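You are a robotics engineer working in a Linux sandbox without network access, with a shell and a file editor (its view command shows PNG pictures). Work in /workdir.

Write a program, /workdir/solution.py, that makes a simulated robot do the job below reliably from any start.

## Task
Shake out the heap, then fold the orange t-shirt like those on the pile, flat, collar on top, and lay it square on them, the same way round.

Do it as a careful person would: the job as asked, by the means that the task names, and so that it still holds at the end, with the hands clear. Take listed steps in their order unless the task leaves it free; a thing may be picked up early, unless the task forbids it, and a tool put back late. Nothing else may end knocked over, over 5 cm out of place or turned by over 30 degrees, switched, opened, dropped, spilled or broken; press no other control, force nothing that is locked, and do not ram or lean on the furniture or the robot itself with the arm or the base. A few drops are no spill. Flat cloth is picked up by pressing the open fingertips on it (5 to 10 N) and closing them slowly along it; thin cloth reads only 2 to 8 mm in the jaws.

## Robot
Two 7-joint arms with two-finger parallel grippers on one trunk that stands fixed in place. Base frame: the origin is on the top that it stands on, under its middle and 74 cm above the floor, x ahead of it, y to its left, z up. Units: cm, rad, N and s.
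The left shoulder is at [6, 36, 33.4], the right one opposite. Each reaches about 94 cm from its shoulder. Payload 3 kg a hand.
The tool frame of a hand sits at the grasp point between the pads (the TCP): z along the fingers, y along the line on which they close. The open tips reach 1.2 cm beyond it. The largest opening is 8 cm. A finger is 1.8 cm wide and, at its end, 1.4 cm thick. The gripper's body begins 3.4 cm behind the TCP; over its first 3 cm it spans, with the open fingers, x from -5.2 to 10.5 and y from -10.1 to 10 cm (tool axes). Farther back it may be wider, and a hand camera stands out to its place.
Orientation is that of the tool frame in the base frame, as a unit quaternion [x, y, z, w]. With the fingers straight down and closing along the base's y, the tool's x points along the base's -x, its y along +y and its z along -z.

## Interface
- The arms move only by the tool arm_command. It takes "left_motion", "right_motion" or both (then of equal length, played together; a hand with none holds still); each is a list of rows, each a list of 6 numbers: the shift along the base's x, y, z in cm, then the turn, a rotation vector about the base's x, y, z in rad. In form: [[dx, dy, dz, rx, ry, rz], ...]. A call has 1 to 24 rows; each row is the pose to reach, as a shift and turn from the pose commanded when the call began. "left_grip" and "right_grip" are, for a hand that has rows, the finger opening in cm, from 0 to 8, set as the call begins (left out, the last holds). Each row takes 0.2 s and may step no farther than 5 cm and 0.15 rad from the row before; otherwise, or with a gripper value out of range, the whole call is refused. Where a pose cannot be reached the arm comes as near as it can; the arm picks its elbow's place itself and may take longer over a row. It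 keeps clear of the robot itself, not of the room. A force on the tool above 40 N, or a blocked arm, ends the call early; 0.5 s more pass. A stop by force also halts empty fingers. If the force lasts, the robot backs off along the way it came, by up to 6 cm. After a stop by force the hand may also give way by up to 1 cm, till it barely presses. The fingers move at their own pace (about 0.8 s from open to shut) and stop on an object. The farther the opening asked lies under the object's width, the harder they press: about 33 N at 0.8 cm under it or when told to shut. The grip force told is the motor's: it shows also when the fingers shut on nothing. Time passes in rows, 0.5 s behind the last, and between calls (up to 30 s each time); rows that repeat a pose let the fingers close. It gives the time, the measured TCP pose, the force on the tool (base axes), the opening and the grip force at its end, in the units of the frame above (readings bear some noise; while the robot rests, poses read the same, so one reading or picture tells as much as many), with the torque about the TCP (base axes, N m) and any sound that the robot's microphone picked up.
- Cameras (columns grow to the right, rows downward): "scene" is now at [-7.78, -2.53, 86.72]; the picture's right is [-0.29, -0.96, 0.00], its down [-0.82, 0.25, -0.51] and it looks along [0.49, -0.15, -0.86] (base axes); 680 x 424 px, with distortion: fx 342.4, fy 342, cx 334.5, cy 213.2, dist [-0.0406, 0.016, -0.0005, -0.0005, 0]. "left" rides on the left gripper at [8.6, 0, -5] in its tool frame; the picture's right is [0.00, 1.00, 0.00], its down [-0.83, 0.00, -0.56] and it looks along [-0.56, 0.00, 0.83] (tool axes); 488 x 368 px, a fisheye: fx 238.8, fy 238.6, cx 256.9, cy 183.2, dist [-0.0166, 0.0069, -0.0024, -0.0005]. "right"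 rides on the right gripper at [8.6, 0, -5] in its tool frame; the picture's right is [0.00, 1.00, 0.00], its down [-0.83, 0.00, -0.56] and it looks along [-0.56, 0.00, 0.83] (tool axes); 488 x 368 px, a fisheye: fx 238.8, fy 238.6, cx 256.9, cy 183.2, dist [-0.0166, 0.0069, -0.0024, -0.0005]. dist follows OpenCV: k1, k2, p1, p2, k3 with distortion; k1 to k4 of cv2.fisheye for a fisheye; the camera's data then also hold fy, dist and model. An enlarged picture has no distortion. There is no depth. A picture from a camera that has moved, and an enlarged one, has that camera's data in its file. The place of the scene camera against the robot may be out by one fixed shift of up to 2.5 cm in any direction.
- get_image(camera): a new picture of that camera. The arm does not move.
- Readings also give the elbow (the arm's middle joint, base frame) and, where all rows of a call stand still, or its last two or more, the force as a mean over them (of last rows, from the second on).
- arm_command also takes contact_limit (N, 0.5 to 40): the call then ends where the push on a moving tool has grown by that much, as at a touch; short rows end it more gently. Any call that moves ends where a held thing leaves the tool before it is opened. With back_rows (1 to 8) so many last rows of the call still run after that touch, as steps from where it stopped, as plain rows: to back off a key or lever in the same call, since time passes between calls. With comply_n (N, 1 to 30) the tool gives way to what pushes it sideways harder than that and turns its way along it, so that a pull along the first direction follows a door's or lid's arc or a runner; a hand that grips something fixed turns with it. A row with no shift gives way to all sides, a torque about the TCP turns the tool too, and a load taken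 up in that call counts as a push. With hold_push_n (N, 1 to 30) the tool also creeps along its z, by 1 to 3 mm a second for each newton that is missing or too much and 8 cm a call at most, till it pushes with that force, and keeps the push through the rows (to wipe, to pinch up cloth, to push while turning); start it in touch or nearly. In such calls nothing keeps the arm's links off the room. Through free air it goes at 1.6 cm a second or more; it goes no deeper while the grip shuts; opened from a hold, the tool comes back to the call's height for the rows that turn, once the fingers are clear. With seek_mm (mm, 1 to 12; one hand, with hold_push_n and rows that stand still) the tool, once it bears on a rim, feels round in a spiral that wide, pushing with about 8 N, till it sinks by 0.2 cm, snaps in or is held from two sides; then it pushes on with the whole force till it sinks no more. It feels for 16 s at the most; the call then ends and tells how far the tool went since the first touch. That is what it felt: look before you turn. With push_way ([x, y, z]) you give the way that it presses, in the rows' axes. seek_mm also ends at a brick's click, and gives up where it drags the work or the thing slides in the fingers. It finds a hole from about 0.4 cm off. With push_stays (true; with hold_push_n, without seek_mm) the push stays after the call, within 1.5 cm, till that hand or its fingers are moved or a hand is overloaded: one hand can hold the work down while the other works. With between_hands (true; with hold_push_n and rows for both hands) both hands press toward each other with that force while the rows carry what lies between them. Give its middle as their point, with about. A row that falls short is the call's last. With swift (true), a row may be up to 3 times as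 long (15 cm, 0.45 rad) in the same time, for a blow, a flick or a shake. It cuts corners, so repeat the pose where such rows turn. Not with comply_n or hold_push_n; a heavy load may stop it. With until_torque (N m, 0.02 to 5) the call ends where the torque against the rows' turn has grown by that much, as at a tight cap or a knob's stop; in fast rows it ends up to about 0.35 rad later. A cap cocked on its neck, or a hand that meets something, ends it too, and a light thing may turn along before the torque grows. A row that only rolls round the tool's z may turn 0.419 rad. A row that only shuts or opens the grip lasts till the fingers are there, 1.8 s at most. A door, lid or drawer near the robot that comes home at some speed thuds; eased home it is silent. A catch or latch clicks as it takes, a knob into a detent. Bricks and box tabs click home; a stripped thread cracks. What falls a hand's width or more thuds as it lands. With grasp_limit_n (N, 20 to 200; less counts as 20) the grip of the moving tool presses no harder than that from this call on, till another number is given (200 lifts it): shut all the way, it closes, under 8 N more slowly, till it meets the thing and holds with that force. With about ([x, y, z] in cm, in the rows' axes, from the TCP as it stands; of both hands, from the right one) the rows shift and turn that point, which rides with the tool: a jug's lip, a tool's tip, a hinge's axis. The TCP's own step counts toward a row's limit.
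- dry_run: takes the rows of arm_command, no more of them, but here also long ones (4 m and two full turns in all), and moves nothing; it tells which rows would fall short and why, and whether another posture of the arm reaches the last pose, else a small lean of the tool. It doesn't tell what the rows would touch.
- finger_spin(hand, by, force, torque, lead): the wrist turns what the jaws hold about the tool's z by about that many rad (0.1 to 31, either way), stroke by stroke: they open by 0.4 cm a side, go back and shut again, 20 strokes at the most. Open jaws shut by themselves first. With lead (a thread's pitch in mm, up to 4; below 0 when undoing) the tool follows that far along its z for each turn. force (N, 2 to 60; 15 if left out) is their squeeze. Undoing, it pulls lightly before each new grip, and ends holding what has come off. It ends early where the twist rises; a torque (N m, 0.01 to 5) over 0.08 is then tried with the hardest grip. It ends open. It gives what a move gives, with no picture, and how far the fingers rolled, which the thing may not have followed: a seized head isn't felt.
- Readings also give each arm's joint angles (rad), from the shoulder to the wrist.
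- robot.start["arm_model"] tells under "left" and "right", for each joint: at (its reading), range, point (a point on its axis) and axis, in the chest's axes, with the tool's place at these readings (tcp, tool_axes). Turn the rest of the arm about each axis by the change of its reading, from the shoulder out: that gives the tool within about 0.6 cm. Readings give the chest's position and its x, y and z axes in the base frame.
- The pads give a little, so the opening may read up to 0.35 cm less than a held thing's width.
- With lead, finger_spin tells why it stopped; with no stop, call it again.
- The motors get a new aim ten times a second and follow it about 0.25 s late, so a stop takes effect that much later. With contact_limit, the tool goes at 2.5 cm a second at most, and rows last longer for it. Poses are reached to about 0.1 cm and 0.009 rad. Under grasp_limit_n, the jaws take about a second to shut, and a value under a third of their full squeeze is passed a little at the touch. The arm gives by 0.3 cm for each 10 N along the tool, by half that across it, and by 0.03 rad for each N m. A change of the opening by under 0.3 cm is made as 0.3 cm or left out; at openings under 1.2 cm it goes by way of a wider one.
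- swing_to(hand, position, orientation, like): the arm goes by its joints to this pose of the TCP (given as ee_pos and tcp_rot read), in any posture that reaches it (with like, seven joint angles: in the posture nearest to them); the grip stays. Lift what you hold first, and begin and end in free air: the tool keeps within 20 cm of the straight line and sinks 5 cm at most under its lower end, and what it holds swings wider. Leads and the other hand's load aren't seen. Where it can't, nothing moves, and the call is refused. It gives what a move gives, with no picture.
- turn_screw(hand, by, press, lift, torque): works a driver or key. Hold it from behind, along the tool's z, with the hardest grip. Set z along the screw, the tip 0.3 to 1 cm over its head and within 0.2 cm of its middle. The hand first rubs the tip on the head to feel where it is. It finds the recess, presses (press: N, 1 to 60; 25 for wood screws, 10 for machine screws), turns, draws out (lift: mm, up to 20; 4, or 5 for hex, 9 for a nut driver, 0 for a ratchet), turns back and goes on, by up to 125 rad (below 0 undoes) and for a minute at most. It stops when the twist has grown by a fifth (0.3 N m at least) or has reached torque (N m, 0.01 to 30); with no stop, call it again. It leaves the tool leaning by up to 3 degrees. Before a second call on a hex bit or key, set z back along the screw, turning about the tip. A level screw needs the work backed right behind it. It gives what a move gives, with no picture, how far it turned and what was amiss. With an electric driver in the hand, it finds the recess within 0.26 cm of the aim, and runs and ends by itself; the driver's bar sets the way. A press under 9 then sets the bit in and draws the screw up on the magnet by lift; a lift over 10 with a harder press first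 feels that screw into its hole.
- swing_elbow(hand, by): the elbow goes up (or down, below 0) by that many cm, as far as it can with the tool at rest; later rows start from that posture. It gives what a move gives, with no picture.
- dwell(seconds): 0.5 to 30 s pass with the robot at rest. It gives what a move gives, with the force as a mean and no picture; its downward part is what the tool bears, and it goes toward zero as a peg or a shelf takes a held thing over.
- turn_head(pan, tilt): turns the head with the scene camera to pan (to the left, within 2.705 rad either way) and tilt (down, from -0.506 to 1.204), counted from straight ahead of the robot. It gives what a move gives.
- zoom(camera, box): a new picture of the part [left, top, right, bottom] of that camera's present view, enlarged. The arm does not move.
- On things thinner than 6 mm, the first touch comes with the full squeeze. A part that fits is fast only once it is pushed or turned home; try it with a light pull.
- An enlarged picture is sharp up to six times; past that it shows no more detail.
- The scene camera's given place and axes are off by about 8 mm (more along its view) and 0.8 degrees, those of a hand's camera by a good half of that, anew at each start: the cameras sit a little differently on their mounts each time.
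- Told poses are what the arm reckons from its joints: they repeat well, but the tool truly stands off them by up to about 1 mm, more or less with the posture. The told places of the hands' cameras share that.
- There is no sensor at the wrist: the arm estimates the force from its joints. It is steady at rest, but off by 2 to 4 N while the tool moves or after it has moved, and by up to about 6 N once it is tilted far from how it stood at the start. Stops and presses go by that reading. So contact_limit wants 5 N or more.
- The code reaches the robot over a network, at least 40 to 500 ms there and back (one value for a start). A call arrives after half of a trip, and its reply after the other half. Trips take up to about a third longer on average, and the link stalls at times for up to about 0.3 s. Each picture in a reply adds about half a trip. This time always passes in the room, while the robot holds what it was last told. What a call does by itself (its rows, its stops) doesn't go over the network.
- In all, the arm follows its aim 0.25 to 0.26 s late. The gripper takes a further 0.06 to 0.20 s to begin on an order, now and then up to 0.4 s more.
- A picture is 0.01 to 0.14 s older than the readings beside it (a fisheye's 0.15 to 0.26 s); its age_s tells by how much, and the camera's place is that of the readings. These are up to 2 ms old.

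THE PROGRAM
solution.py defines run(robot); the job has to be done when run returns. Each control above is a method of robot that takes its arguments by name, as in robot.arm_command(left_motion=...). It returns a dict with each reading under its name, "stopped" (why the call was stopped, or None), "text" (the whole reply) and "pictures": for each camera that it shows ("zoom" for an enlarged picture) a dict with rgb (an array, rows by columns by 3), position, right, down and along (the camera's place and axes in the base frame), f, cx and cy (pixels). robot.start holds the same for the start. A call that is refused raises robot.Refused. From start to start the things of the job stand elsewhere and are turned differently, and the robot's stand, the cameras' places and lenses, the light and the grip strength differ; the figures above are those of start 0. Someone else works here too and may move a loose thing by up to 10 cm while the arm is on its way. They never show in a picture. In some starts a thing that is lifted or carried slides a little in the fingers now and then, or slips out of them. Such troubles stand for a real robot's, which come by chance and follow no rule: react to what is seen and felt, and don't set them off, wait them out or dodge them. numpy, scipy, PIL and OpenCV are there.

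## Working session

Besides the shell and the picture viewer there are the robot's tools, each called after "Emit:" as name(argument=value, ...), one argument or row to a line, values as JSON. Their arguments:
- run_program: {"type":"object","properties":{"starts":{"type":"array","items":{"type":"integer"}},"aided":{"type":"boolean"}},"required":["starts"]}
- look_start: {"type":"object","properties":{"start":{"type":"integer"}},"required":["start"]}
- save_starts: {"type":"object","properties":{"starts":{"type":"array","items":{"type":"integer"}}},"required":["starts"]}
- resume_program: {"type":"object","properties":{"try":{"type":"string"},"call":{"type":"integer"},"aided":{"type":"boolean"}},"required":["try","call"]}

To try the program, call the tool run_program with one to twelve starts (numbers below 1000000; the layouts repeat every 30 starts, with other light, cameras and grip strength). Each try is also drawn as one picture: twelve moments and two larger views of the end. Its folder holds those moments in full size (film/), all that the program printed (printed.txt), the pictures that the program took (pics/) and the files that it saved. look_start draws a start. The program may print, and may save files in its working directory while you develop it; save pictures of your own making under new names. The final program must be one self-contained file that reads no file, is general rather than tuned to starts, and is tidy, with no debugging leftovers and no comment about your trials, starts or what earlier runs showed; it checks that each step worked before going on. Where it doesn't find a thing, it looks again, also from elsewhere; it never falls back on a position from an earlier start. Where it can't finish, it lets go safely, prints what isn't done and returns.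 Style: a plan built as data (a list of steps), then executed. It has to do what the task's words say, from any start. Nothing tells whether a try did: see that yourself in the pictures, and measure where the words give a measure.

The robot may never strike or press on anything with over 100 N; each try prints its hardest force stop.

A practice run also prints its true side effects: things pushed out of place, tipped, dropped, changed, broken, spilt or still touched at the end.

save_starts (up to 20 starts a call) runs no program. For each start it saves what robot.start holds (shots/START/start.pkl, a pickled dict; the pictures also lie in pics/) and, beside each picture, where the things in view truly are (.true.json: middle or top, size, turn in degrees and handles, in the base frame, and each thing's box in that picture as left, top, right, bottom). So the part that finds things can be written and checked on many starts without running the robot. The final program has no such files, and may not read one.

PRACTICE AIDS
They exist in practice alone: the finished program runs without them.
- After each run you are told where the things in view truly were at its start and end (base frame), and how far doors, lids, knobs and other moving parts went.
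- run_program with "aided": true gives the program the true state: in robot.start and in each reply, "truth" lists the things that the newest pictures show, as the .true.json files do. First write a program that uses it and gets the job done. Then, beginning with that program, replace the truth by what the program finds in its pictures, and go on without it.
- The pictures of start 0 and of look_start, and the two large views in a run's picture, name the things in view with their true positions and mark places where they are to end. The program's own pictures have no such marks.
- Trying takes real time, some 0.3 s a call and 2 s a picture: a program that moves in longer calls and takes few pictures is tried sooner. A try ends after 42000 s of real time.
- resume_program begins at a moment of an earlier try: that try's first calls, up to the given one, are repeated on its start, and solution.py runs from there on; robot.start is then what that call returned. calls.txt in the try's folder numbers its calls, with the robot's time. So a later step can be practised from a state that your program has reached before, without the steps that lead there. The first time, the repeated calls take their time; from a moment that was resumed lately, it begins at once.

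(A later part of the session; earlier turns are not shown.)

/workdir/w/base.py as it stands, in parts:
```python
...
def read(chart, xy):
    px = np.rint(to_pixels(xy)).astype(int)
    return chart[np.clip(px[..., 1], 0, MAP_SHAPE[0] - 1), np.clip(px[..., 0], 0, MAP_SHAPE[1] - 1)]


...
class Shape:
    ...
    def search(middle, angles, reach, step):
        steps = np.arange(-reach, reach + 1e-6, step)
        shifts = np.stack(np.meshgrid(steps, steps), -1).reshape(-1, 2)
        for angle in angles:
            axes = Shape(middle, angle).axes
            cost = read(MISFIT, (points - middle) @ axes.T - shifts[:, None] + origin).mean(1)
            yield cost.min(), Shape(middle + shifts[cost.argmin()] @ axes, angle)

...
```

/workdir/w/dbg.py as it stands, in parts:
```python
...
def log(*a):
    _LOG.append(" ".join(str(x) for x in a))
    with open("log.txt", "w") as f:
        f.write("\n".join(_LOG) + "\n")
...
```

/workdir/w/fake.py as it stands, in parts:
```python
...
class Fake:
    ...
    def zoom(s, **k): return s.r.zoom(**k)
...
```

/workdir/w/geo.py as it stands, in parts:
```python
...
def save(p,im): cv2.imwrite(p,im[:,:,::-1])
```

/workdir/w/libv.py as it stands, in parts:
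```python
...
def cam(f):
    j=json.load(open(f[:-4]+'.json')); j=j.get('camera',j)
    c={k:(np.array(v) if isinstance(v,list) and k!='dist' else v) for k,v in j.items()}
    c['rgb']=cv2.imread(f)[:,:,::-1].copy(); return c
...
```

View /tmp/a.png

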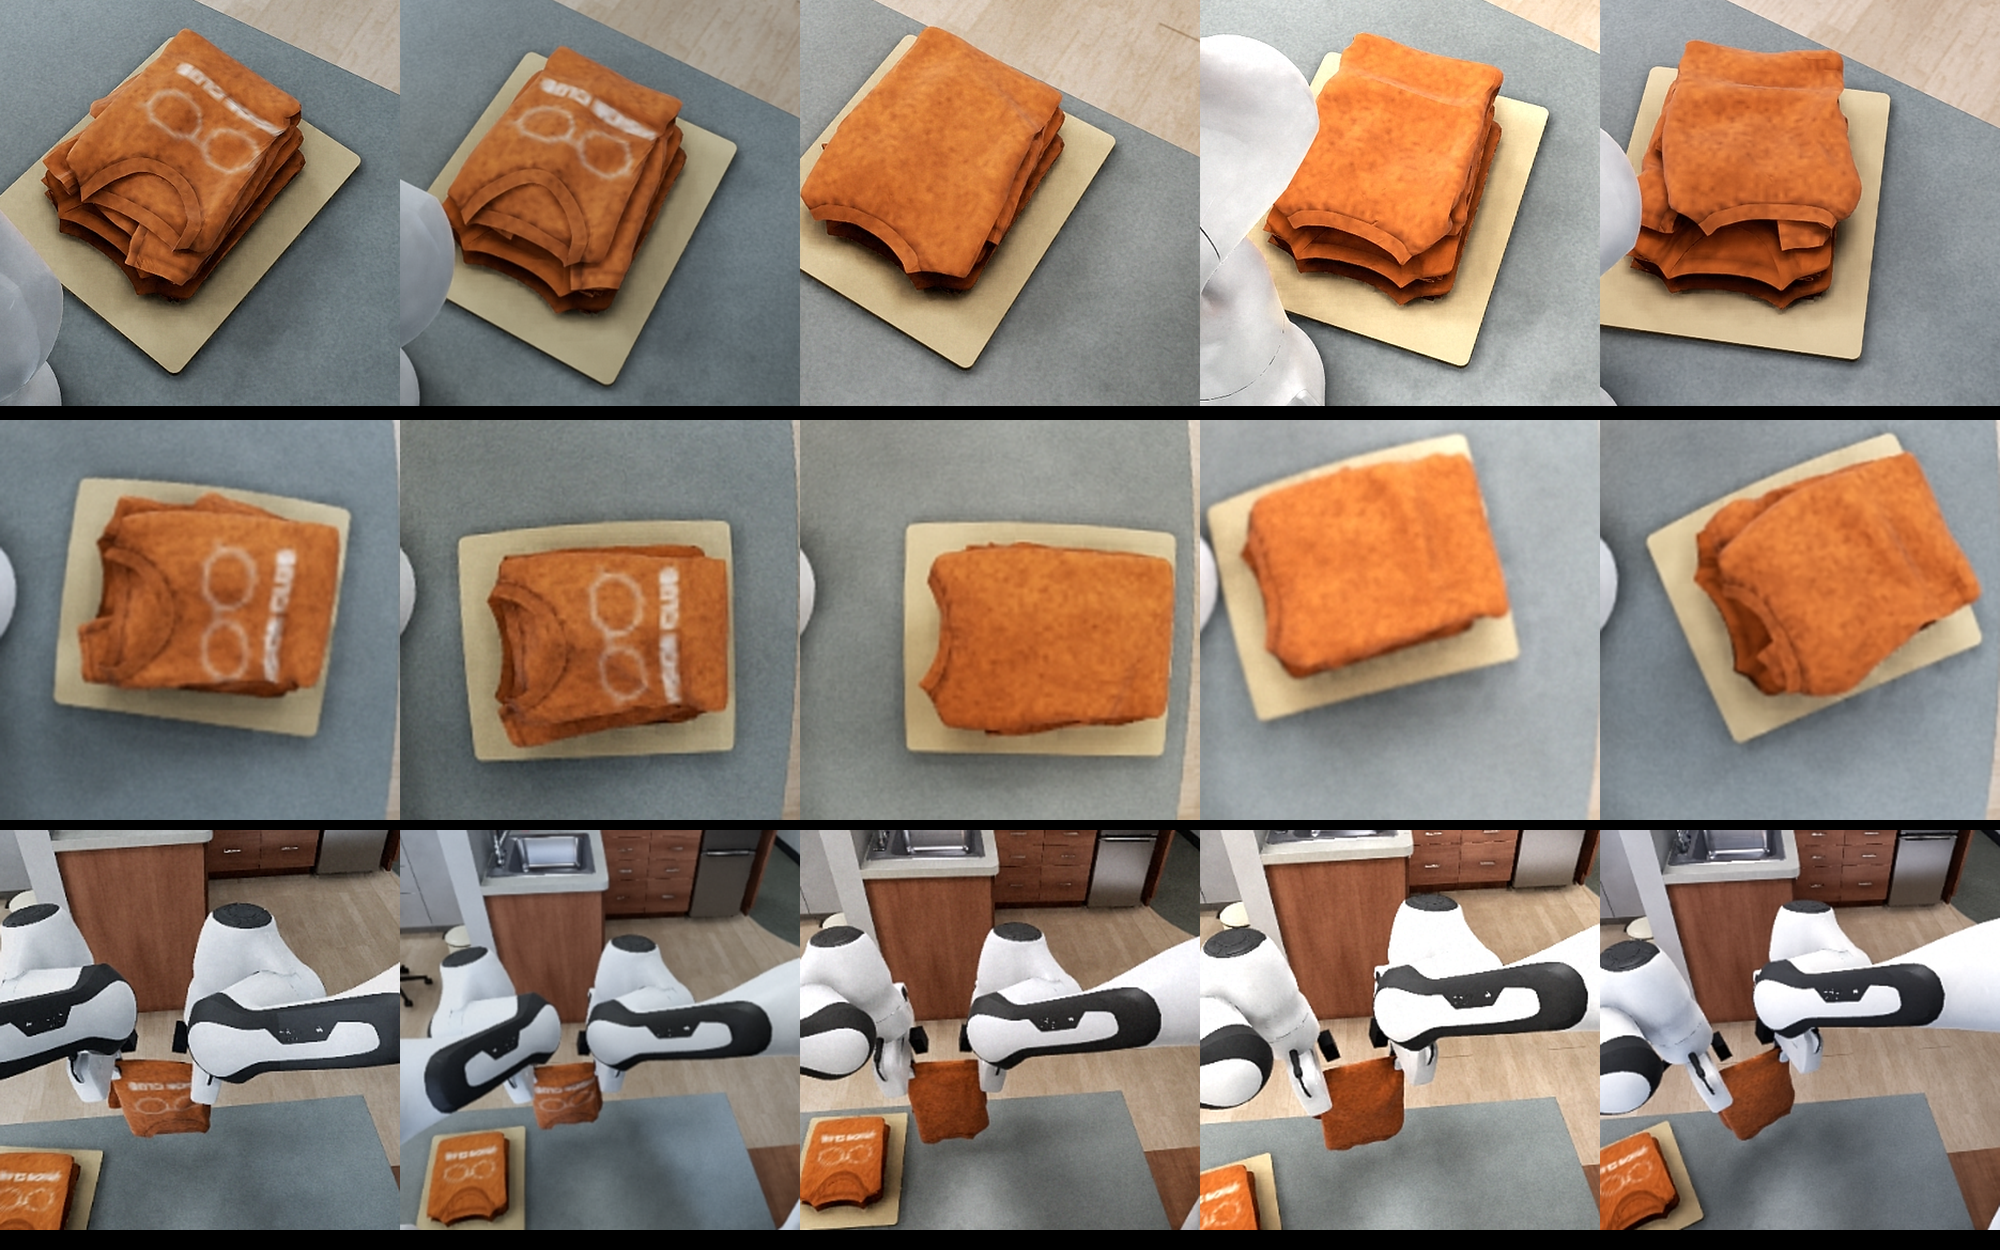

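```bash
cd /workdir; python3 - <<'E'
import re,ast,numpy as np
for s in range(12):
    L=open(f'runs/017_start{s}/log.txt').read().split('\n')
    hang=taut=None;T=None
    for i,l in enumerate(L):
        if l.startswith('table'): tab=l
        if l.startswith('TAUT'): taut=l[5:]
        if l.startswith('HANG'): hang=l.split()[-2:]
        if l.startswith('    T '): T=l[6:]
        if l.startswith('ROUND'): r=l
        if l.startswith('folded?'):
            m=re.search(r'matched (\d+).*angle (\S+) middle \[(.*?)\] laid \[(.*?)\]',r)
            if int(m.group(1))<75: continue
            off=np.array(re.search(r'off \[(.*?)\]',l).group(1).split(),float)
            mid=np.array(m.group(3).split(),float); laid=np.array(m.group(4).split(),float)
            t=re.match(r'(\[\[.*\]\]) (\[.*\])',T); P=np.array(ast.literal_eval(t.group(1))+[ast.literal_eval(t.group(2))])
            a=np.radians(float(m.group(2))); ax=np.array([[np.sin(a),-np.cos(a)],[np.cos(a),np.sin(a)]])
            own=(P[:,:2]-mid)@ax.T+(0,21)
            H=own[:2][own[:2,0].argmax()]; S=own[2:4][own[2:4,0].argmax()]
            print(s,hang[1][0],taut,'m',m.group(1),'ang',m.group(2),'d',(mid-laid).round(1),'off',off[[0,3,5,7,9,10]],'H',H.round(1),'S',S.round(1),'N',own[4].round(1))
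        if l.startswith('FAR'): print('   ',re.sub(r'array|np.float64|[()]','',l)[:210])
        if l.startswith('MEASURE'): print('   ',l,T[:130])
E
```

```text
0 T 33.0 m 99 ang -91 d [-3.7  0.6] off [-2.4 -2.3 -2.3 -2.7 -2.5 -2.4] H [-1.4  1.8] S [-7.6 29.6] N [ 0.7 41.6]
    FAR {'left': [12.14229503,  1.02892419], [12.14229503,  1.02892419], 3.0, 'right': [17.17667433, 33.89015654], [17.17667433, 33.89015654], 3.8} {'left': 9.173319910071951, 'right': 10.029434701616488}
    MEASURE strip [40.2 -8.8] -91 15.1 x 42.7 fill 1.00 jut 0.8 [[38.7, 10.5, 2.6], [43.3, 13.0, 1.8], [47.2, -22.8, 1.4], [44.9, -17.3, 2.0]] [37.5, -29.3, 0.2] 0.43 4.0
    MEASURE packet [ 40.4 -14.9] -82 16.0 x 21.8 fill 0.99 jut 1.6 [[37.3, -25.0, 1.0], [43.9, -25.5, 1.2], [49.3, -15.1, 0.7], [45.6, -9.9, 1.6]] [39.4, -22.6, 0.2] 0.24 4.6
1 F 35.6 m 93 ang -88 d [-0.5  1.3] off [-1.4 -0.8 -0.7 -1.  -1.1 -1. ] H [0.6 2.1] S [-6.1 35. ] N [-0.5 41.1]
    FAR {'left': [12.8093587 ,  0.80597299], [12.8093587 ,  0.80597299], 3.0, 'right': [17.83513431, 34.30366083], [17.83513431, 34.30366083], 3.8} {'left': 8.523020050454335, 'right': 9.364527956809667}
    MEASURE strip [ 41.9 -10. ] -89 14.6 x 42.4 fill 1.00 jut 1.0 [[44.3, 12.1, 1.8], [40.0, 9.7, 0.5], [46.3, -24.0, 2.1], [48.7, -23.1, 2.4]] [42.8, -30.4, 0.2] 0.42 3.6
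    MEASURE packet [ 42.2 -14.9] -89 15.6 x 21.4 fill 1.00 jut 0.9 [[44.0, -23.0, 1.3], [40.1, -21.8, 2.6], [46.8, -18.2, 1.7], [49.3, -17.6, 1.7]] [43.2, -24.6, 0.2] 0.22 4.2
2 F 34.3 m 94 ang -89 d [0.  1.3] off [-0.5 -0.6 -0.6 -0.4 -0.2 -0.3] H [1. 2.] S [-5.3 35.6] N [ 0.2 42.8]
    FAR {'left': [13.03909375,  1.77258271], [13.03909375,  1.77258271], 3.0, 'right': [17.43088796, 34.19708204], [17.43088796, 34.19708204], 3.8} {'left': 8.380300873832397, 'right': 9.044198436977478}
    MEASURE strip [40.5 -7.6] -88 15.5 x 42.4 fill 1.00 jut 0.9 [[40.7, 13.2, 1.9], [38.4, 11.4, 1.8], [45.5, -21.7, 1.7], [47.8, -21.1, 2.5]] [40.8, -29.4, 0.2] 0.45 3.8
    MEASURE packet [ 40.4 -12.2] -90 16.0 x 20.7 fill 1.00 jut 0.7 [[39.8, -23.2, 0.2], [38.4, -22.9, 0.4], [45.8, -14.2, 1.3], [47.9, -14.0, 1.4]] [41.7, -22.1, 0.2] 0.23 3.8
4 F 33.0 m 95 ang -91 d [-1. -1.] off [-1.3 -1.2 -1.3 -1.8 -1.9 -1. ] H [-0.4  0.1] S [-6.1 35.4] N [-0.3 41.4]
    FAR {'left': [12.36736166,  1.68042257], [12.36736166,  1.68042257], 3.0, 'right': [17.77265185, 34.43384862], [17.77265185, 34.43384862], 3.8} {'left': 8.554190171477646, 'right': 9.570379978264722}
    MEASURE strip [ 41.6 -10.2] -90 15.5 x 43.3 fill 1.00 jut 1.4 [[44.5, 10.2, 1.8], [40.2, 10.2, 0.6], [45.3, -25.5, 1.0], [45.9, -22.3, 1.2]] [41.1, -31.2, 0.2] 0.45 4.6
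    MEASURE packet [ 41.4 -17.1] -90 16.0 x 23.1 fill 1.01 jut 0.5 [[43.7, -27.9, 0.2], [39.5, -28.4, 0.7], [45.4, -18.4, 0.7], [45.9, -15.3, 0.9]] [41.4, -24.2, 0.2] 0.24 4.8
5 T 33.7 m 82 ang -106 d [-5.  -1.7] off [-0.5 -2.9 -4.6 -7.1 -8.8 -8.9] H [ 2.7 -1.7] S [-8.5 26.9] N [-5.6 37.8]
5 T 35.7 m 98 ang -95 d [-2.8 -1.5] off [-1.1 -1.6 -2.2 -3.  -3.5 -3.9] H [-0.6 -0.7] S [-8.2 32.3] N [-0.4 41.4]
6 T 35.3 m 100 ang -98 d [-2.5 -1.4] off [ 0.5 -0.4 -1.1 -3.  -3.9 -4.5] H [ 2.3 -1.7] S [-9.6 31.1] N [-0.  42.1]
6 T 34.0 m 100 ang -97 d [-3.4 -1.5] off [-0.6 -0.9 -1.8 -3.2 -3.6 -3.7] H [ 1.5 -1.6] S [-10.6  29.8] N [ 0.2 41.8]
6 T 35.3 m 100 ang -96 d [-3.1 -1.2] off [-0.7 -1.  -1.5 -2.7 -3.2 -3.2] H [ 1.  -1.4] S [-6.9 30.4] N [ 0.6 41.8]
6 T 34.1 m 99 ang -96 d [-3.2 -1.2] off [-0.8 -1.2 -1.5 -2.9 -3.2 -3.5] H [ 0.7 -1.7] S [-7.1 27.8] N [-0.2 41.8]
6 T 34.6 m 98 ang -95 d [-4.  -0.4] off [-1.7 -1.7 -2.3 -3.7 -4.  -4.2] H [ 0.1 -0.4] S [-10.4  29.6] N [ 0.2 41.7]
6 T 35.2 m 99 ang -97 d [-3.1 -1.5] off [-0.5 -1.1 -1.6 -3.1 -3.3 -3.4] H [ 0.2 -1.1] S [-7.8 31.4] N [-0.5 41.9]
8 F 31.9 m 86 ang -91 d [-1.  -0.7] off [-0.3 -0.7 -1.3 -1.6 -1.4 -3.3] H [ 1.3 -0.1] S [-3.1 28.3] N [-2.3 38.3]
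8 T 35.3 m 97 ang -100 d [-3.8 -1.9] off [-0.3 -1.5 -2.4 -3.  -4.2 -5.1] H [ 1.4 -1.7] S [-9.9 30.9] N [-0.2 41.8]
8 T 35.5 m 102 ang -98 d [-3.1 -2.3] off [-0.5 -1.5 -2.  -2.4 -3.4 -3.7] H [ 0.9 -1.5] S [-6.4 29.5] N [-0.8 41.3]
8 T 34.1 m 99 ang -97 d [-2.4 -0.8] off [-0.2 -0.9 -1.5 -2.1 -3.2 -3.7] H [ 1.8 -0.5] S [-8.5 28.7] N [-0.5 41.9]
8 T 35.5 m 102 ang -97 d [-2.8 -2.3] off [-0.4 -1.2 -1.7 -2.3 -2.9 -3.3] H [ 1.8 -1.2] S [-7.7 29.8] N [-0.4 41.7]
8 T 35.0 m 100 ang -99 d [-3.9 -2.3] off [-0.6 -1.8 -2.7 -3.2 -4.1 -4.5] H [ 1.1 -0.7] S [-10.5  28.4] N [-0.2 41.5]
8 T 34.4 m 99 ang -99 d [-3.5 -1.9] off [-0.2 -1.1 -1.9 -2.9 -3.8 -4.3] H [ 2.4 -1.8] S [-7.8 28.1] N [-0.8 41.7]
9 T 33.6 m 78 ang -83 d [-3.6 -1.1] off [-3.8 -2.8 -2.2 -2.2 -1.6 -1.6] H [-5.7 -0.2] S [-7.2 30.5] N [ 1.6 39.6]
9 T 35.6 m 100 ang -93 d [-1.6 -2. ] off [ 0.  -0.2 -0.7 -1.8 -1.9 -1.9] H [ 1.1 -2.1] S [-6.1 31.4] N [ 0.6 41.2]
    FAR {'left': [12.24709559,  1.15982902], [12.24709559,  1.15982902], 3.0, 'right': [18.06129967, 34.61876245], [18.06129967, 34.61876245], 3.8} {'left': 7.641319095743006, 'right': 9.623776148982394}
    MEASURE strip [ 41.7 -11.3] -92 14.6 x 42.9 fill 1.00 jut 1.4 [[40.9, 11.3, 1.7], [43.7, 9.9, 2.0], [46.2, -25.6, 2.6], [45.2, -22.5, 1.6]] [40.2, -31.9, 0.2] 0.42 4.1
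    MEASURE packet [ 41.8 -17.4] -85 15.3 x 21.5 fill 1.00 jut 1.7 [[40.1, -29.4, 0.2], [46.0, -23.8, 0.6], [47.5, -18.7, 1.0], [46.2, -15.8, 1.2]] [42.5, -25.5, 0.2] 0.22 4.7
10 F 31.5 m 76 ang -109 d [-7.7 -3.6] off [-1.4 -4.2 -6.1 -8.5 -8.7 -8.7] H [ 2.  -4.7] S [-3.5 27.5] N [-5.7 38.6]
11 T 34.0 m 93 ang -97 d [-3.7 -0.7] off [-2.5 -3.1 -3.9 -5.5 -6.5 -7. ] H [ 1.5 -0.1] S [-1.5 32.4] N [ 0.1 42. ]
11 T 36.3 m 101 ang -94 d [-2.1 -0.9] off [-0.6 -0.8 -1.4 -2.5 -2.8 -3.9] H [ 0.1 -0.1] S [-5.6 30.7] N [-0.2 42.1]
11 T 35.7 m 102 ang -97 d [-2.1 -0.9] off [-0.  -0.5 -1.  -2.3 -3.1 -3.4] H [ 0.5 -0.6] S [-8.3 32.5] N [ 0.5 42.3]
```

```bash
cd /workdir; python3 - <<'E'
from PIL import Image
import glob
W=Image.new('RGB',(2000,1300))
for i,s in enumerate((0,9,1,2,4)):
    z=sorted(glob.glob(f'runs/017_start{s}/pics/*zoom.png'))
    im=Image.open(z[-3]); w,h=im.size
    W.paste(im.crop((int(w*.08),int(h*.12),int(w*.45),int(h*.72))).resize((400,400),Image.LANCZOS),(i*400,0))
    W.paste(im.crop((int(w*.48),int(h*.08),int(w*.85),int(h*.68))).resize((400,400),Image.LANCZOS),(i*400,410))
    im=Image.open(z[-2])
    W.paste(im.crop((int(w*.38),int(h*.1),int(w*.82),int(h*.7))).resize((400,340),Image.LANCZOS),(i*400,820))
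W.crop((0,0,2000,1170)).save('/tmp/a.png')
E
for s in 0 9 2; do sed -n '/STEP fold_in_half/,/MEASURE/p' runs/017_start$s/log.txt | grep -v "show\|SWING"| cut -c1-190 | sed -e 's/ q([^)]*)//g'; done
```

```text
STEP fold_in_half
  t=156.0 l (47.5 11.2 14.2) w4.01 F(-0 1 -0) e16 r (33.5 -12.6 14.2) w3.99 F(-0 -1 -0) e5 15s  
  t=161.2 l (47.4 11.2 11.3) w4.01 F(-0 1 -0) e22 r (34.1 11.5 11.3) w3.99 F(0 -0 -1) e16 4s {'left_grip': 4.0, 'right_grip': 
  aim left [0.  0.3] 0.04
  aim right [-0.1  0. ] 0.09
  t=163.4 l (47.5 11.4 2.2) w4.01 F(-1 1 -1) e26 r (34.1 11.4 2.3) w3.99 F(0 2 0) e19 19s  
  t=164.6 l (47.4 11.4 1.6) w4.00 F(-1 2 6) e26 r (34.2 11.4 1.8) w4.00 F(0 0 4) e19 28s {'hold_push_n': 7} 
  t=166.0 l (47.4 11.3 1.6) w0.35 F(-2 2 7) e26 r (34.2 11.5 1.8) w0.35 F(0 1 7) e19 48s {'left_grip': 0.0, 'right_grip': 0.0,
PINCH {'left': ([47.5, 11.5], 1.3, -181, 12, 0.35), 'right': ([34.1, 11.4], 1.3, -1, 12, 0.35)}
  DRY 19 every row is in reach
  t=171.1 l (47.0 -20.0 4.7) w0.34 F(0 1 -1) e27 r (33.2 -19.9 4.7) w0.35 F(2 2 -0) e17 180s  
  t=176.6 l (47.0 -20.0 4.6) w4.04 F(0 1 -1) e27 r (33.2 -19.9 4.7) w4.05 F(1 2 -0) e17 178s {'left_grip': 4.0, 'right_grip':
  t=181.3 l (47.8 3.8 19.1) w4.04 F(-1 0 -1) e20 r (33.2 -19.8 19.1) w4.05 F(0 2 0) e2 91s  
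    T [[37.3, -25.0, 1.0], [43.9, -25.5, 1.2], [49.3, -15.1, 0.7], [45.6, -9.9, 1.6]] [39.4, -22.6, 0.2] 0.24 4.6
MEASURE packet [ 40.4 -14.9] -82 16.0 x 21.8 fill 0.99 jut 1.6
STEP fold_in_half
  t=169.4 l (48.1 8.7 14.2) w4.05 F(-2 2 -0) e17 r (33.9 -15.0 14.2) w4.02 F(1 2 2) e4 19s  
  t=173.6 l (47.9 8.6 11.3) w4.05 F(-2 2 0) e21 r (34.5 9.0 11.2) w4.02 F(1 2 1) e17 6s {'left_grip': 4.0, 'right_grip': 4.0}
  aim left [0.  0.3] 0.11
  aim right [ 0.1 -0.1] 0.10
  t=176.6 l (48.0 8.9 2.2) w4.05 F(-2 1 0) e24 r (34.6 9.0 2.2) w4.02 F(1 2 2) e20 26s  
  t=178.0 l (47.9 8.9 1.6) w4.02 F(-1 4 8) e25 r (34.7 8.9 1.8) w3.99 F(-0 3 3) e20 44s {'hold_push_n': 7} 
  t=179.8 l (47.9 8.8 1.7) w0.36 F(-3 -0 9) e25 r (34.7 9.0 1.6) w0.36 F(1 2 5) e20 50s {'left_grip': 0.0, 'right_grip': 0.0,
PINCH {'left': ([48.0, 9.0], 1.3, -182, 12, 0.36), 'right': ([34.6, 9.0], 1.3, -2, 12, 0.36)}
  DRY 19 every row is in reach
  t=185.1 l (47.4 -23.2 4.8) w0.36 F(-3 1 0) e26 r (33.5 -23.1 4.9) w0.36 F(2 -0 0) e18 149s  
  t=186.4 l (47.4 -23.1 4.6) w3.96 F(-1 1 1) e26 r (33.5 -23.1 4.9) w3.96 F(1 -1 0) e18 49s {'left_grip': 4.0, 'right_grip': 4
  t=190.5 l (48.1 3.9 19.0) w3.96 F(-2 -1 0) e17 r (33.4 -19.8 18.9) w3.96 F(0 1 2) e2 68s  
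    T [[40.1, -29.4, 0.2], [46.0, -23.8, 0.6], [47.5, -18.7, 1.0], [46.2, -15.8, 1.2]] [42.5, -25.5, 0.2] 0.22 4.7
MEASURE packet [ 41.8 -17.4] -85 15.3 x 21.5 fill 1.00 jut 1.7
STEP fold_in_half
  t=124.2 l (47.0 12.5 14.3) w3.94 F(-1 0 -1) e16 r (34.6 -11.9 14.2) w3.99 F(-1 -0 2) e7 17s  
  t=129.4 l (47.0 12.5 11.2) w3.94 F(-0 -1 -1) e22 r (33.7 12.1 11.2) w3.99 F(-2 -2 1) e16 6s {'left_grip': 4.0, 'right_grip':
  aim left [-0.  -0.8] 0.13
  aim right [ 0.1 -0.6] 0.05
  t=131.5 l (47.2 11.7 2.3) w3.94 F(0 1 -1) e26 r (33.7 11.4 2.3) w3.99 F(0 0 1) e18 29s  
  t=132.7 l (47.0 11.7 1.5) w3.94 F(-2 -0 6) e26 r (33.8 11.4 1.7) w3.99 F(1 -0 2) e19 48s {'hold_push_n': 7} 
  t=138.3 l (47.0 11.6 1.5) w0.27 F(-3 -0 9) e26 r (33.9 11.4 1.7) w0.43 F(-0 -1 8) e19 147s {'left_grip': 0.0, 'right_grip':
PINCH {'left': ([47.1, 11.7], 1.3, -178, 12, 0.27), 'right': ([33.7, 11.4], 1.3, 2, 12, 0.43)}
  DRY 19 every row is in reach
  t=143.4 l (48.4 -19.3 4.7) w0.27 F(-1 -2 -0) e28 r (34.6 -20.0 4.9) w0.43 F(0 1 2) e18 137s  
  t=144.5 l (48.4 -19.3 4.7) w3.98 F(-1 -2 -0) e28 r (34.5 -19.9 4.9) w4.04 F(0 0 1) e18 33s {'left_grip': 4.0, 'right_grip':
  t=147.7 l (47.8 4.2 19.0) w3.98 F(-0 0 -1) e17 r (34.6 -20.3 19.0) w4.04 F(-1 1 1) e2 49s  
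    T [[39.8, -23.2, 0.2], [38.4, -22.9, 0.4], [45.8, -14.2, 1.3], [47.9, -14.0, 1.4]] [41.7, -22.1, 0.2] 0.23 3.8
MEASURE packet [ 40.4 -12.2] -90 16.0 x 20.7 fill 1.00 jut 0.7
```

View /tmp/a.png

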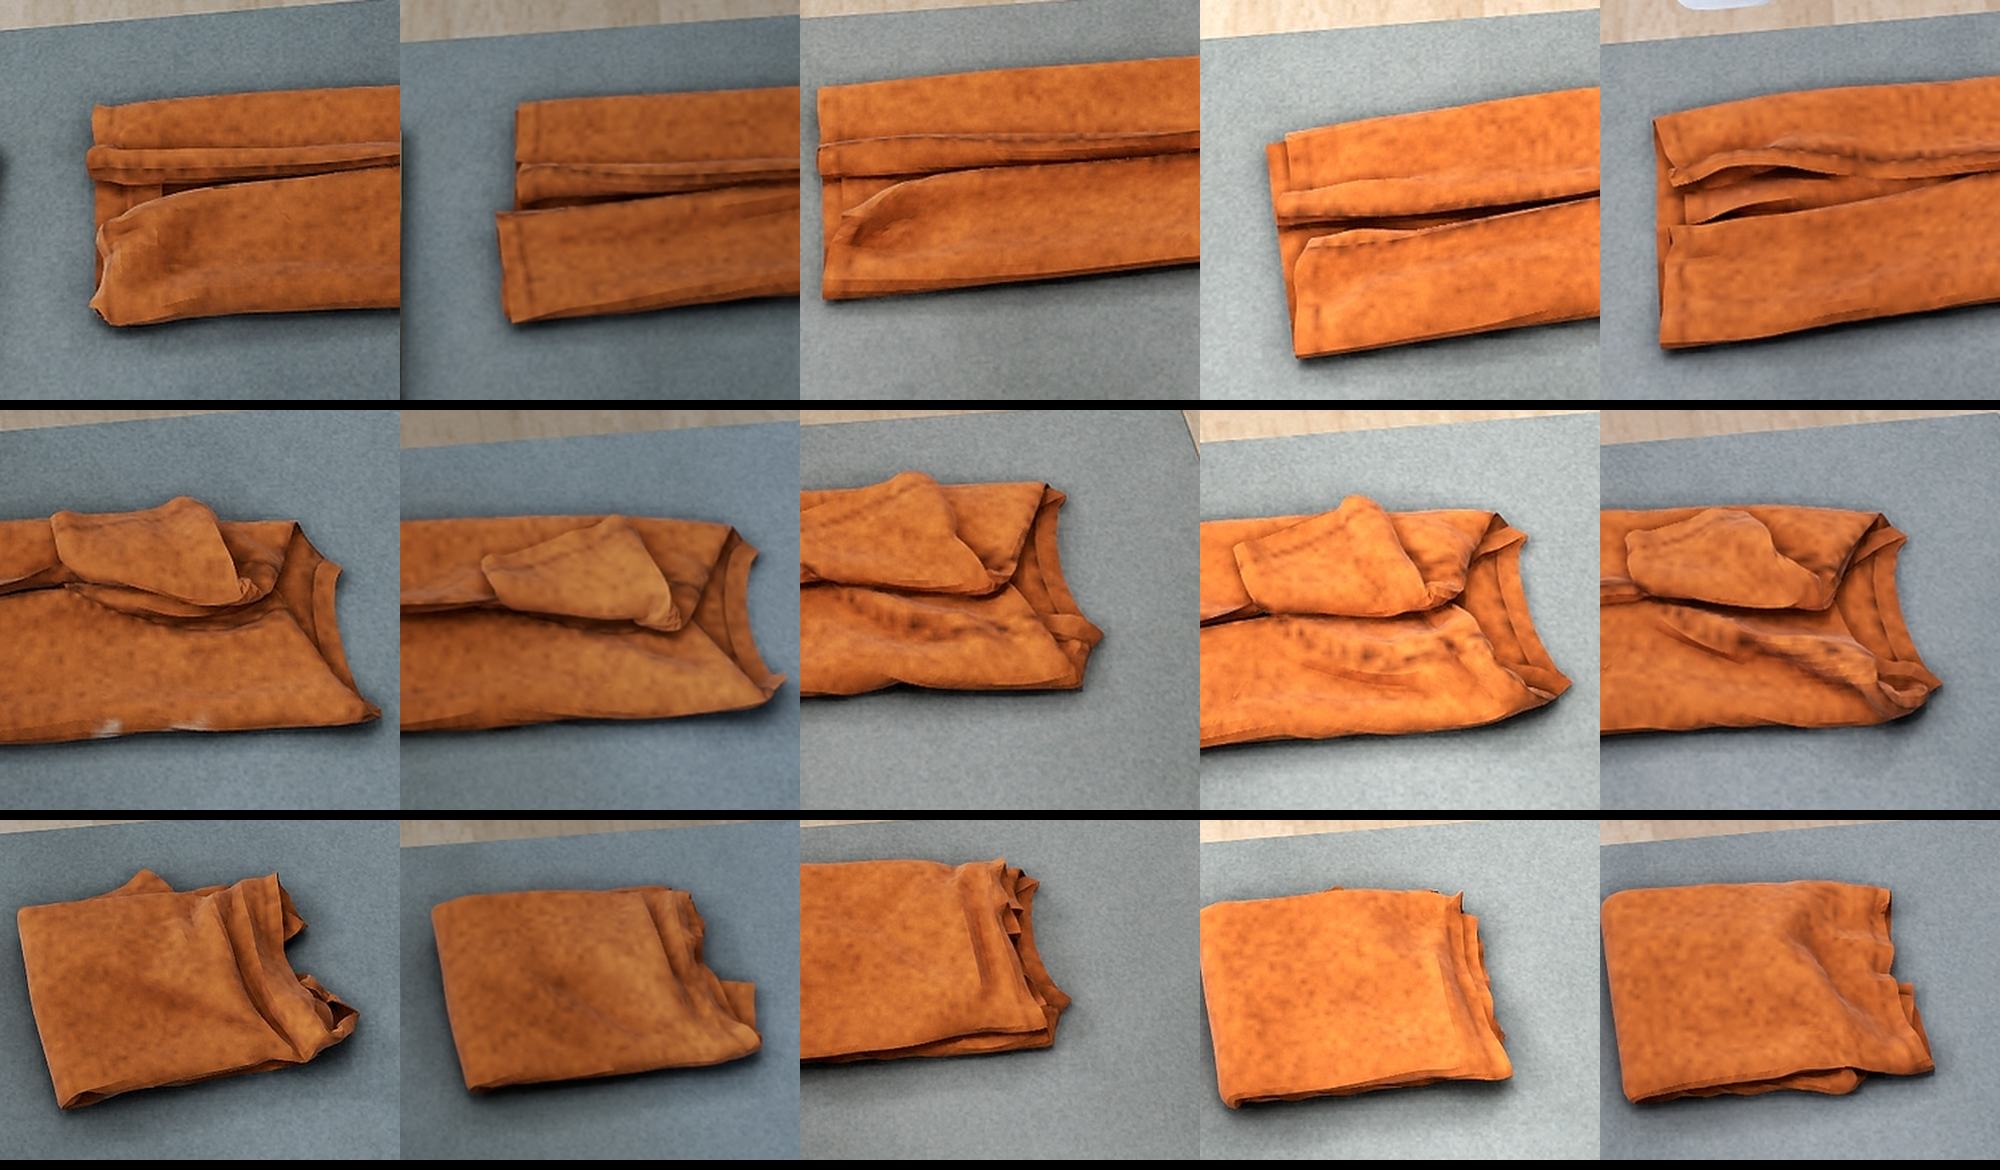

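```bash
cd /workdir; python3 - <<'E'
from PIL import Image
import glob
W=Image.new('RGB',(2000,800))
for i,s in enumerate((0,9,1,2,4)):
    S=sorted(glob.glob(f'runs/017_start{s}/pics/*scene.png'))
    im=Image.open(S[-2]).crop((240,160,380,300)).resize((400,400),Image.LANCZOS); W.paste(im,(i*400,0))
    f=sorted(glob.glob(f'runs/017_start{s}/film/*.png'))[-2]
    im=Image.open(f); im.thumbnail((400,400)); W.paste(im,(i*400,400))
W.crop((0,0,2000,720)).save('/tmp/a.png')
E
for s in 4 1 2 0; do sed -n '/STEP lay_on_pile/,/PLACE/p' runs/017_start$s/log.txt | grep "PINCH\|    T \|aim"| cut -c1-190 ; done; sed -n 95,135p runs/017_start0/calls.txt | cut -c1-110
```

```text
  aim left [ 0.1 -0.5] 0.16
  aim right [-0.  -0.9] 0.15
PINCH {'left': ([48.2, -7.5], 1.5, -180, 12, 0.67), 'right': ([34.8, -8.0], 1.5, 0, 12, 0.64)}
    T [[43.2, -16.9, 12.9], [35.2, -17.7, 12.8], [42.3, -14.6, 19.8], [44.2, -15.1, 23.2]] [37.4, -13.3, 14.8] 0.08 34.8
    T [[41.3, 7.6, 13.1], [46.3, 0.1, 12.7], [39.3, 6.2, 19.2], [39.7, 8.2, 23.2]] [40.6, 1.0, 14.8] 0.1 34.9
  aim left [0.1 0.6] 0.18
  aim right [-0.   0.5] 0.10
PINCH {'left': ([47.9, -5.0], 1.5, -179, 12, 0.78), 'right': ([34.5, -5.2], 1.5, 1, 12, 0.72)}
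    T [[43.1, -15.9, 12.0], [37.6, -15.3, 12.7], [45.1, -12.5, 14.5], [47.4, -13.7, 15.4]] [40.7, -10.8, 8.7] 0.08 31.7
    T [[44.8, 7.7, 12.2], [44.1, 0.1, 12.6], [41.0, 9.1, 14.3], [42.3, 11.9, 15.4]] [39.1, 5.0, 9.1] 0.09 32.1
  aim left [ 0.  -0.3] 0.16
  aim right [-0.1 -0.4] 0.04
PINCH {'left': ([47.5, -3.7], 1.5, -180, 12, 0.72), 'right': ([34.1, -3.7], 1.5, 0, 12, 0.84)}
    T [[41.5, -14.5, 11.6], [37.5, -12.8, 13.0], [45.9, -11.9, 19.0], [48.5, -12.7, 20.4]] [41.2, -9.9, 11.4] 0.08 33.2
    T [[43.6, 6.6, 11.6], [43.6, 1.0, 12.8], [40.0, 9.7, 18.4], [40.2, 12.6, 20.7]] [39.5, 4.8, 11.7] 0.09 33.5
  aim left [-0.  -0.3] 0.07
  aim right [-0.   0.1] 0.07
PINCH {'left': ([45.3, -4.9], 1.5, -172, 12, 0.71), 'right': ([32.0, -6.4], 1.5, 8, 12, 0.74)}
    T [[36.9, -16.3, 10.1], [44.0, -15.4, 11.5], [48.9, -12.6, 20.0], [46.0, -12.3, 24.8]] [37.8, -13.8, 13.2] 0.08 33.1
    T [[43.2, -0.1, 9.9], [44.7, 7.7, 11.7], [43.3, 13.1, 20.3], [42.4, 10.7, 23.7]] [41.3, 2.6, 13.1] 0.08 33.5
95 166.0 s arm_command
96 166.7 s dry_run
97 171.1 s arm_command
98 176.6 s arm_command
99 181.3 s arm_command
100 185.0 s swing_to
101 188.5 s swing_to
102 188.8 s get_image
103 189.2 s get_image
104 189.4 s zoom
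105 191.0 s arm_command
106 191.3 s get_image
107 192.5 s arm_command
108 192.8 s get_image
109 194.4 s swing_to
110 197.2 s arm_command
111 198.9 s swing_to
112 200.6 s arm_command
113 200.9 s get_image
114 201.3 s get_image
115 203.6 s arm_command
116 205.2 s arm_command
117 210.7 s arm_command
118 213.7 s arm_command
119 214.0 s get_image
120 217.2 s arm_command
121 217.5 s get_image
122 220.1 s arm_command
123 220.2 s dry_run
124 222.4 s arm_command
125 226.1 s arm_command
126 227.5 s arm_command
127 232.6 s arm_command
128 234.2 s arm_command
129 234.5 s get_image
130 236.5 s arm_command
131 236.8 s get_image
132 239.3 s arm_command
133 240.8 s turn_head
134 241.1 s get_image
135 241.2 s zoom
```

View /tmp/a.png

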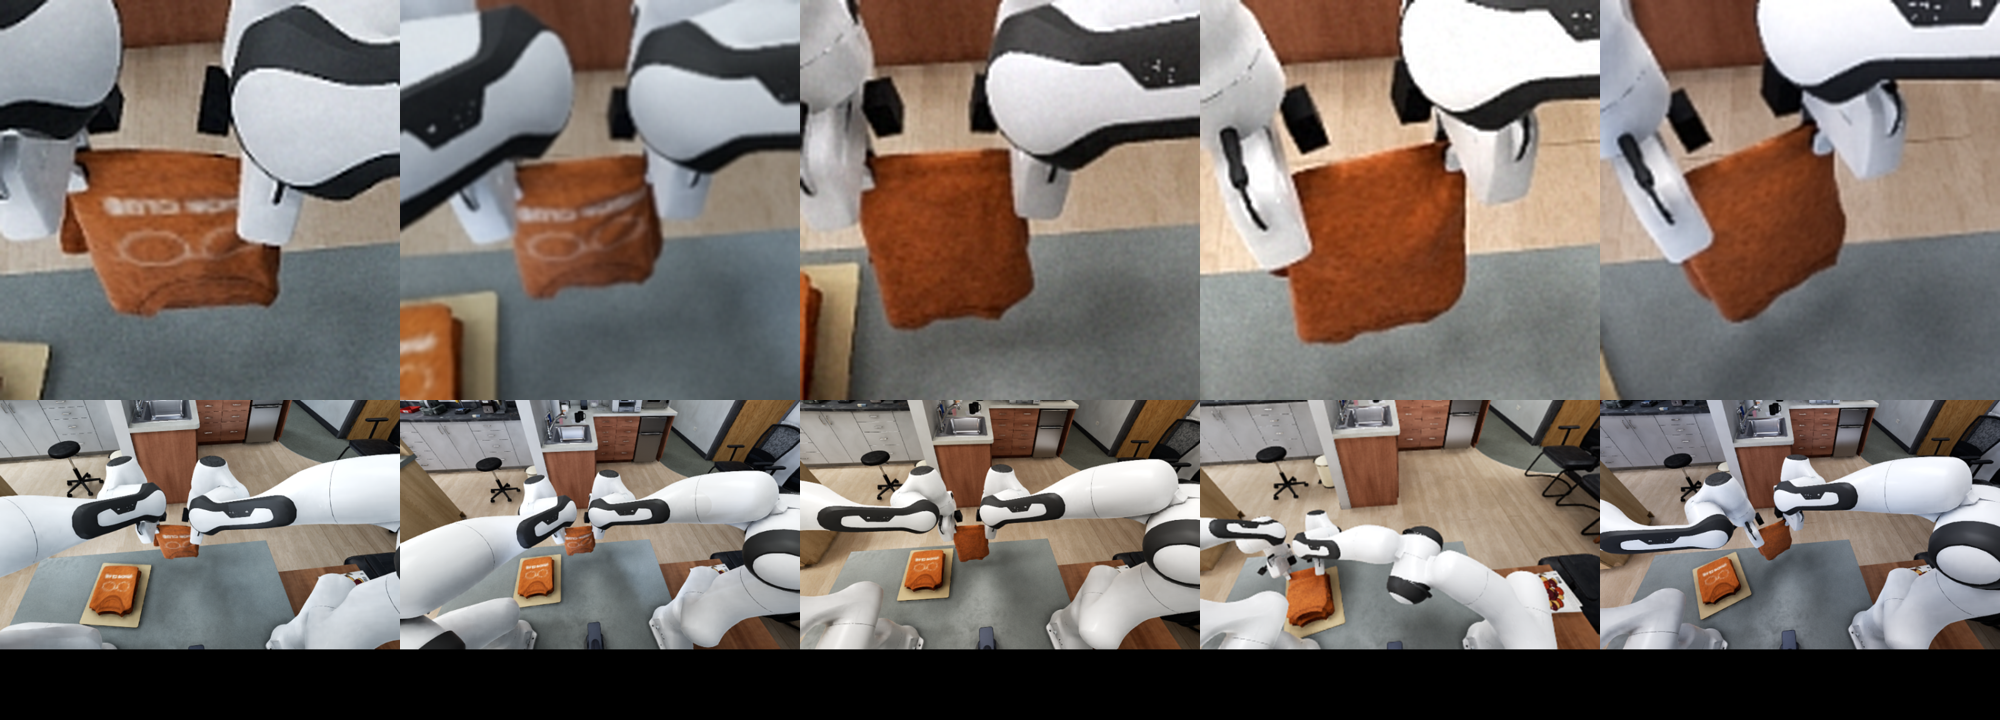

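```bash
cd /workdir/w; cat > hang.py <<'E'
from libv import *
exec(open('dbg.py').read()+open('base.py').read())
HANG=np.array([44.,-13.])
def hangs(run):
    out=[]
    for d in sorted(glob.glob(f'/workdir/runs/{run}_start*'),key=lambda d:int(d.split('start')[1])):
        L=open(d+'/log.txt').read().split('\n'); info=[]
        for l in L:
            if l.startswith('TAUT'): span=float(l.split()[1])
            if l.startswith('    T '):
                m=re.match(r'    T (\[\[.*\]\]) (\[.*\])',l); T=np.array(ast.literal_eval(m.group(1))+[ast.literal_eval(m.group(2))])
            m=re.match(r'  show (\d+) face',l)
            if m: info.append(dict(n=int(m.group(1)),span=span,T=T))
        Z=[f for f in sorted(glob.glob(d+'/pics/*zoom.png'))]
        c0=cam(Z[0]); Z=[f for f in Z if np.allclose(cam(f)['along'],c0['along'],atol=2e-3) and abs(cam(f)['f']-c0['f'])<3 and abs(cam(f)['cy']-c0['cy'])<3]
        if len(Z)!=len(info): print('mismatch',d,len(Z),len(info))
        out+=[(d.split('start')[1]+':%d'%i['n'],f,i) for f,i in zip(Z,info)]
    return out
if __name__=='__main__':
    H=hangs('017'); print(len(H))
    ims=[cv2.resize(cv2.imread(f),(480,480*cv2.imread(f).shape[0]//cv2.imread(f).shape[1])) for n,f,i in H if n in ('5:21','5:26','11:16','11:31','6:16','6:11','10:26','8:11')]
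    h=min(i.shape[0] for i in ims); ims=[i[:h] for i in ims]
    cv2.imwrite('/tmp/a.png',np.vstack([np.hstack(ims[:4]),np.hstack(ims[4:8])]))
E
python3 hang.py
```

```text
61
```

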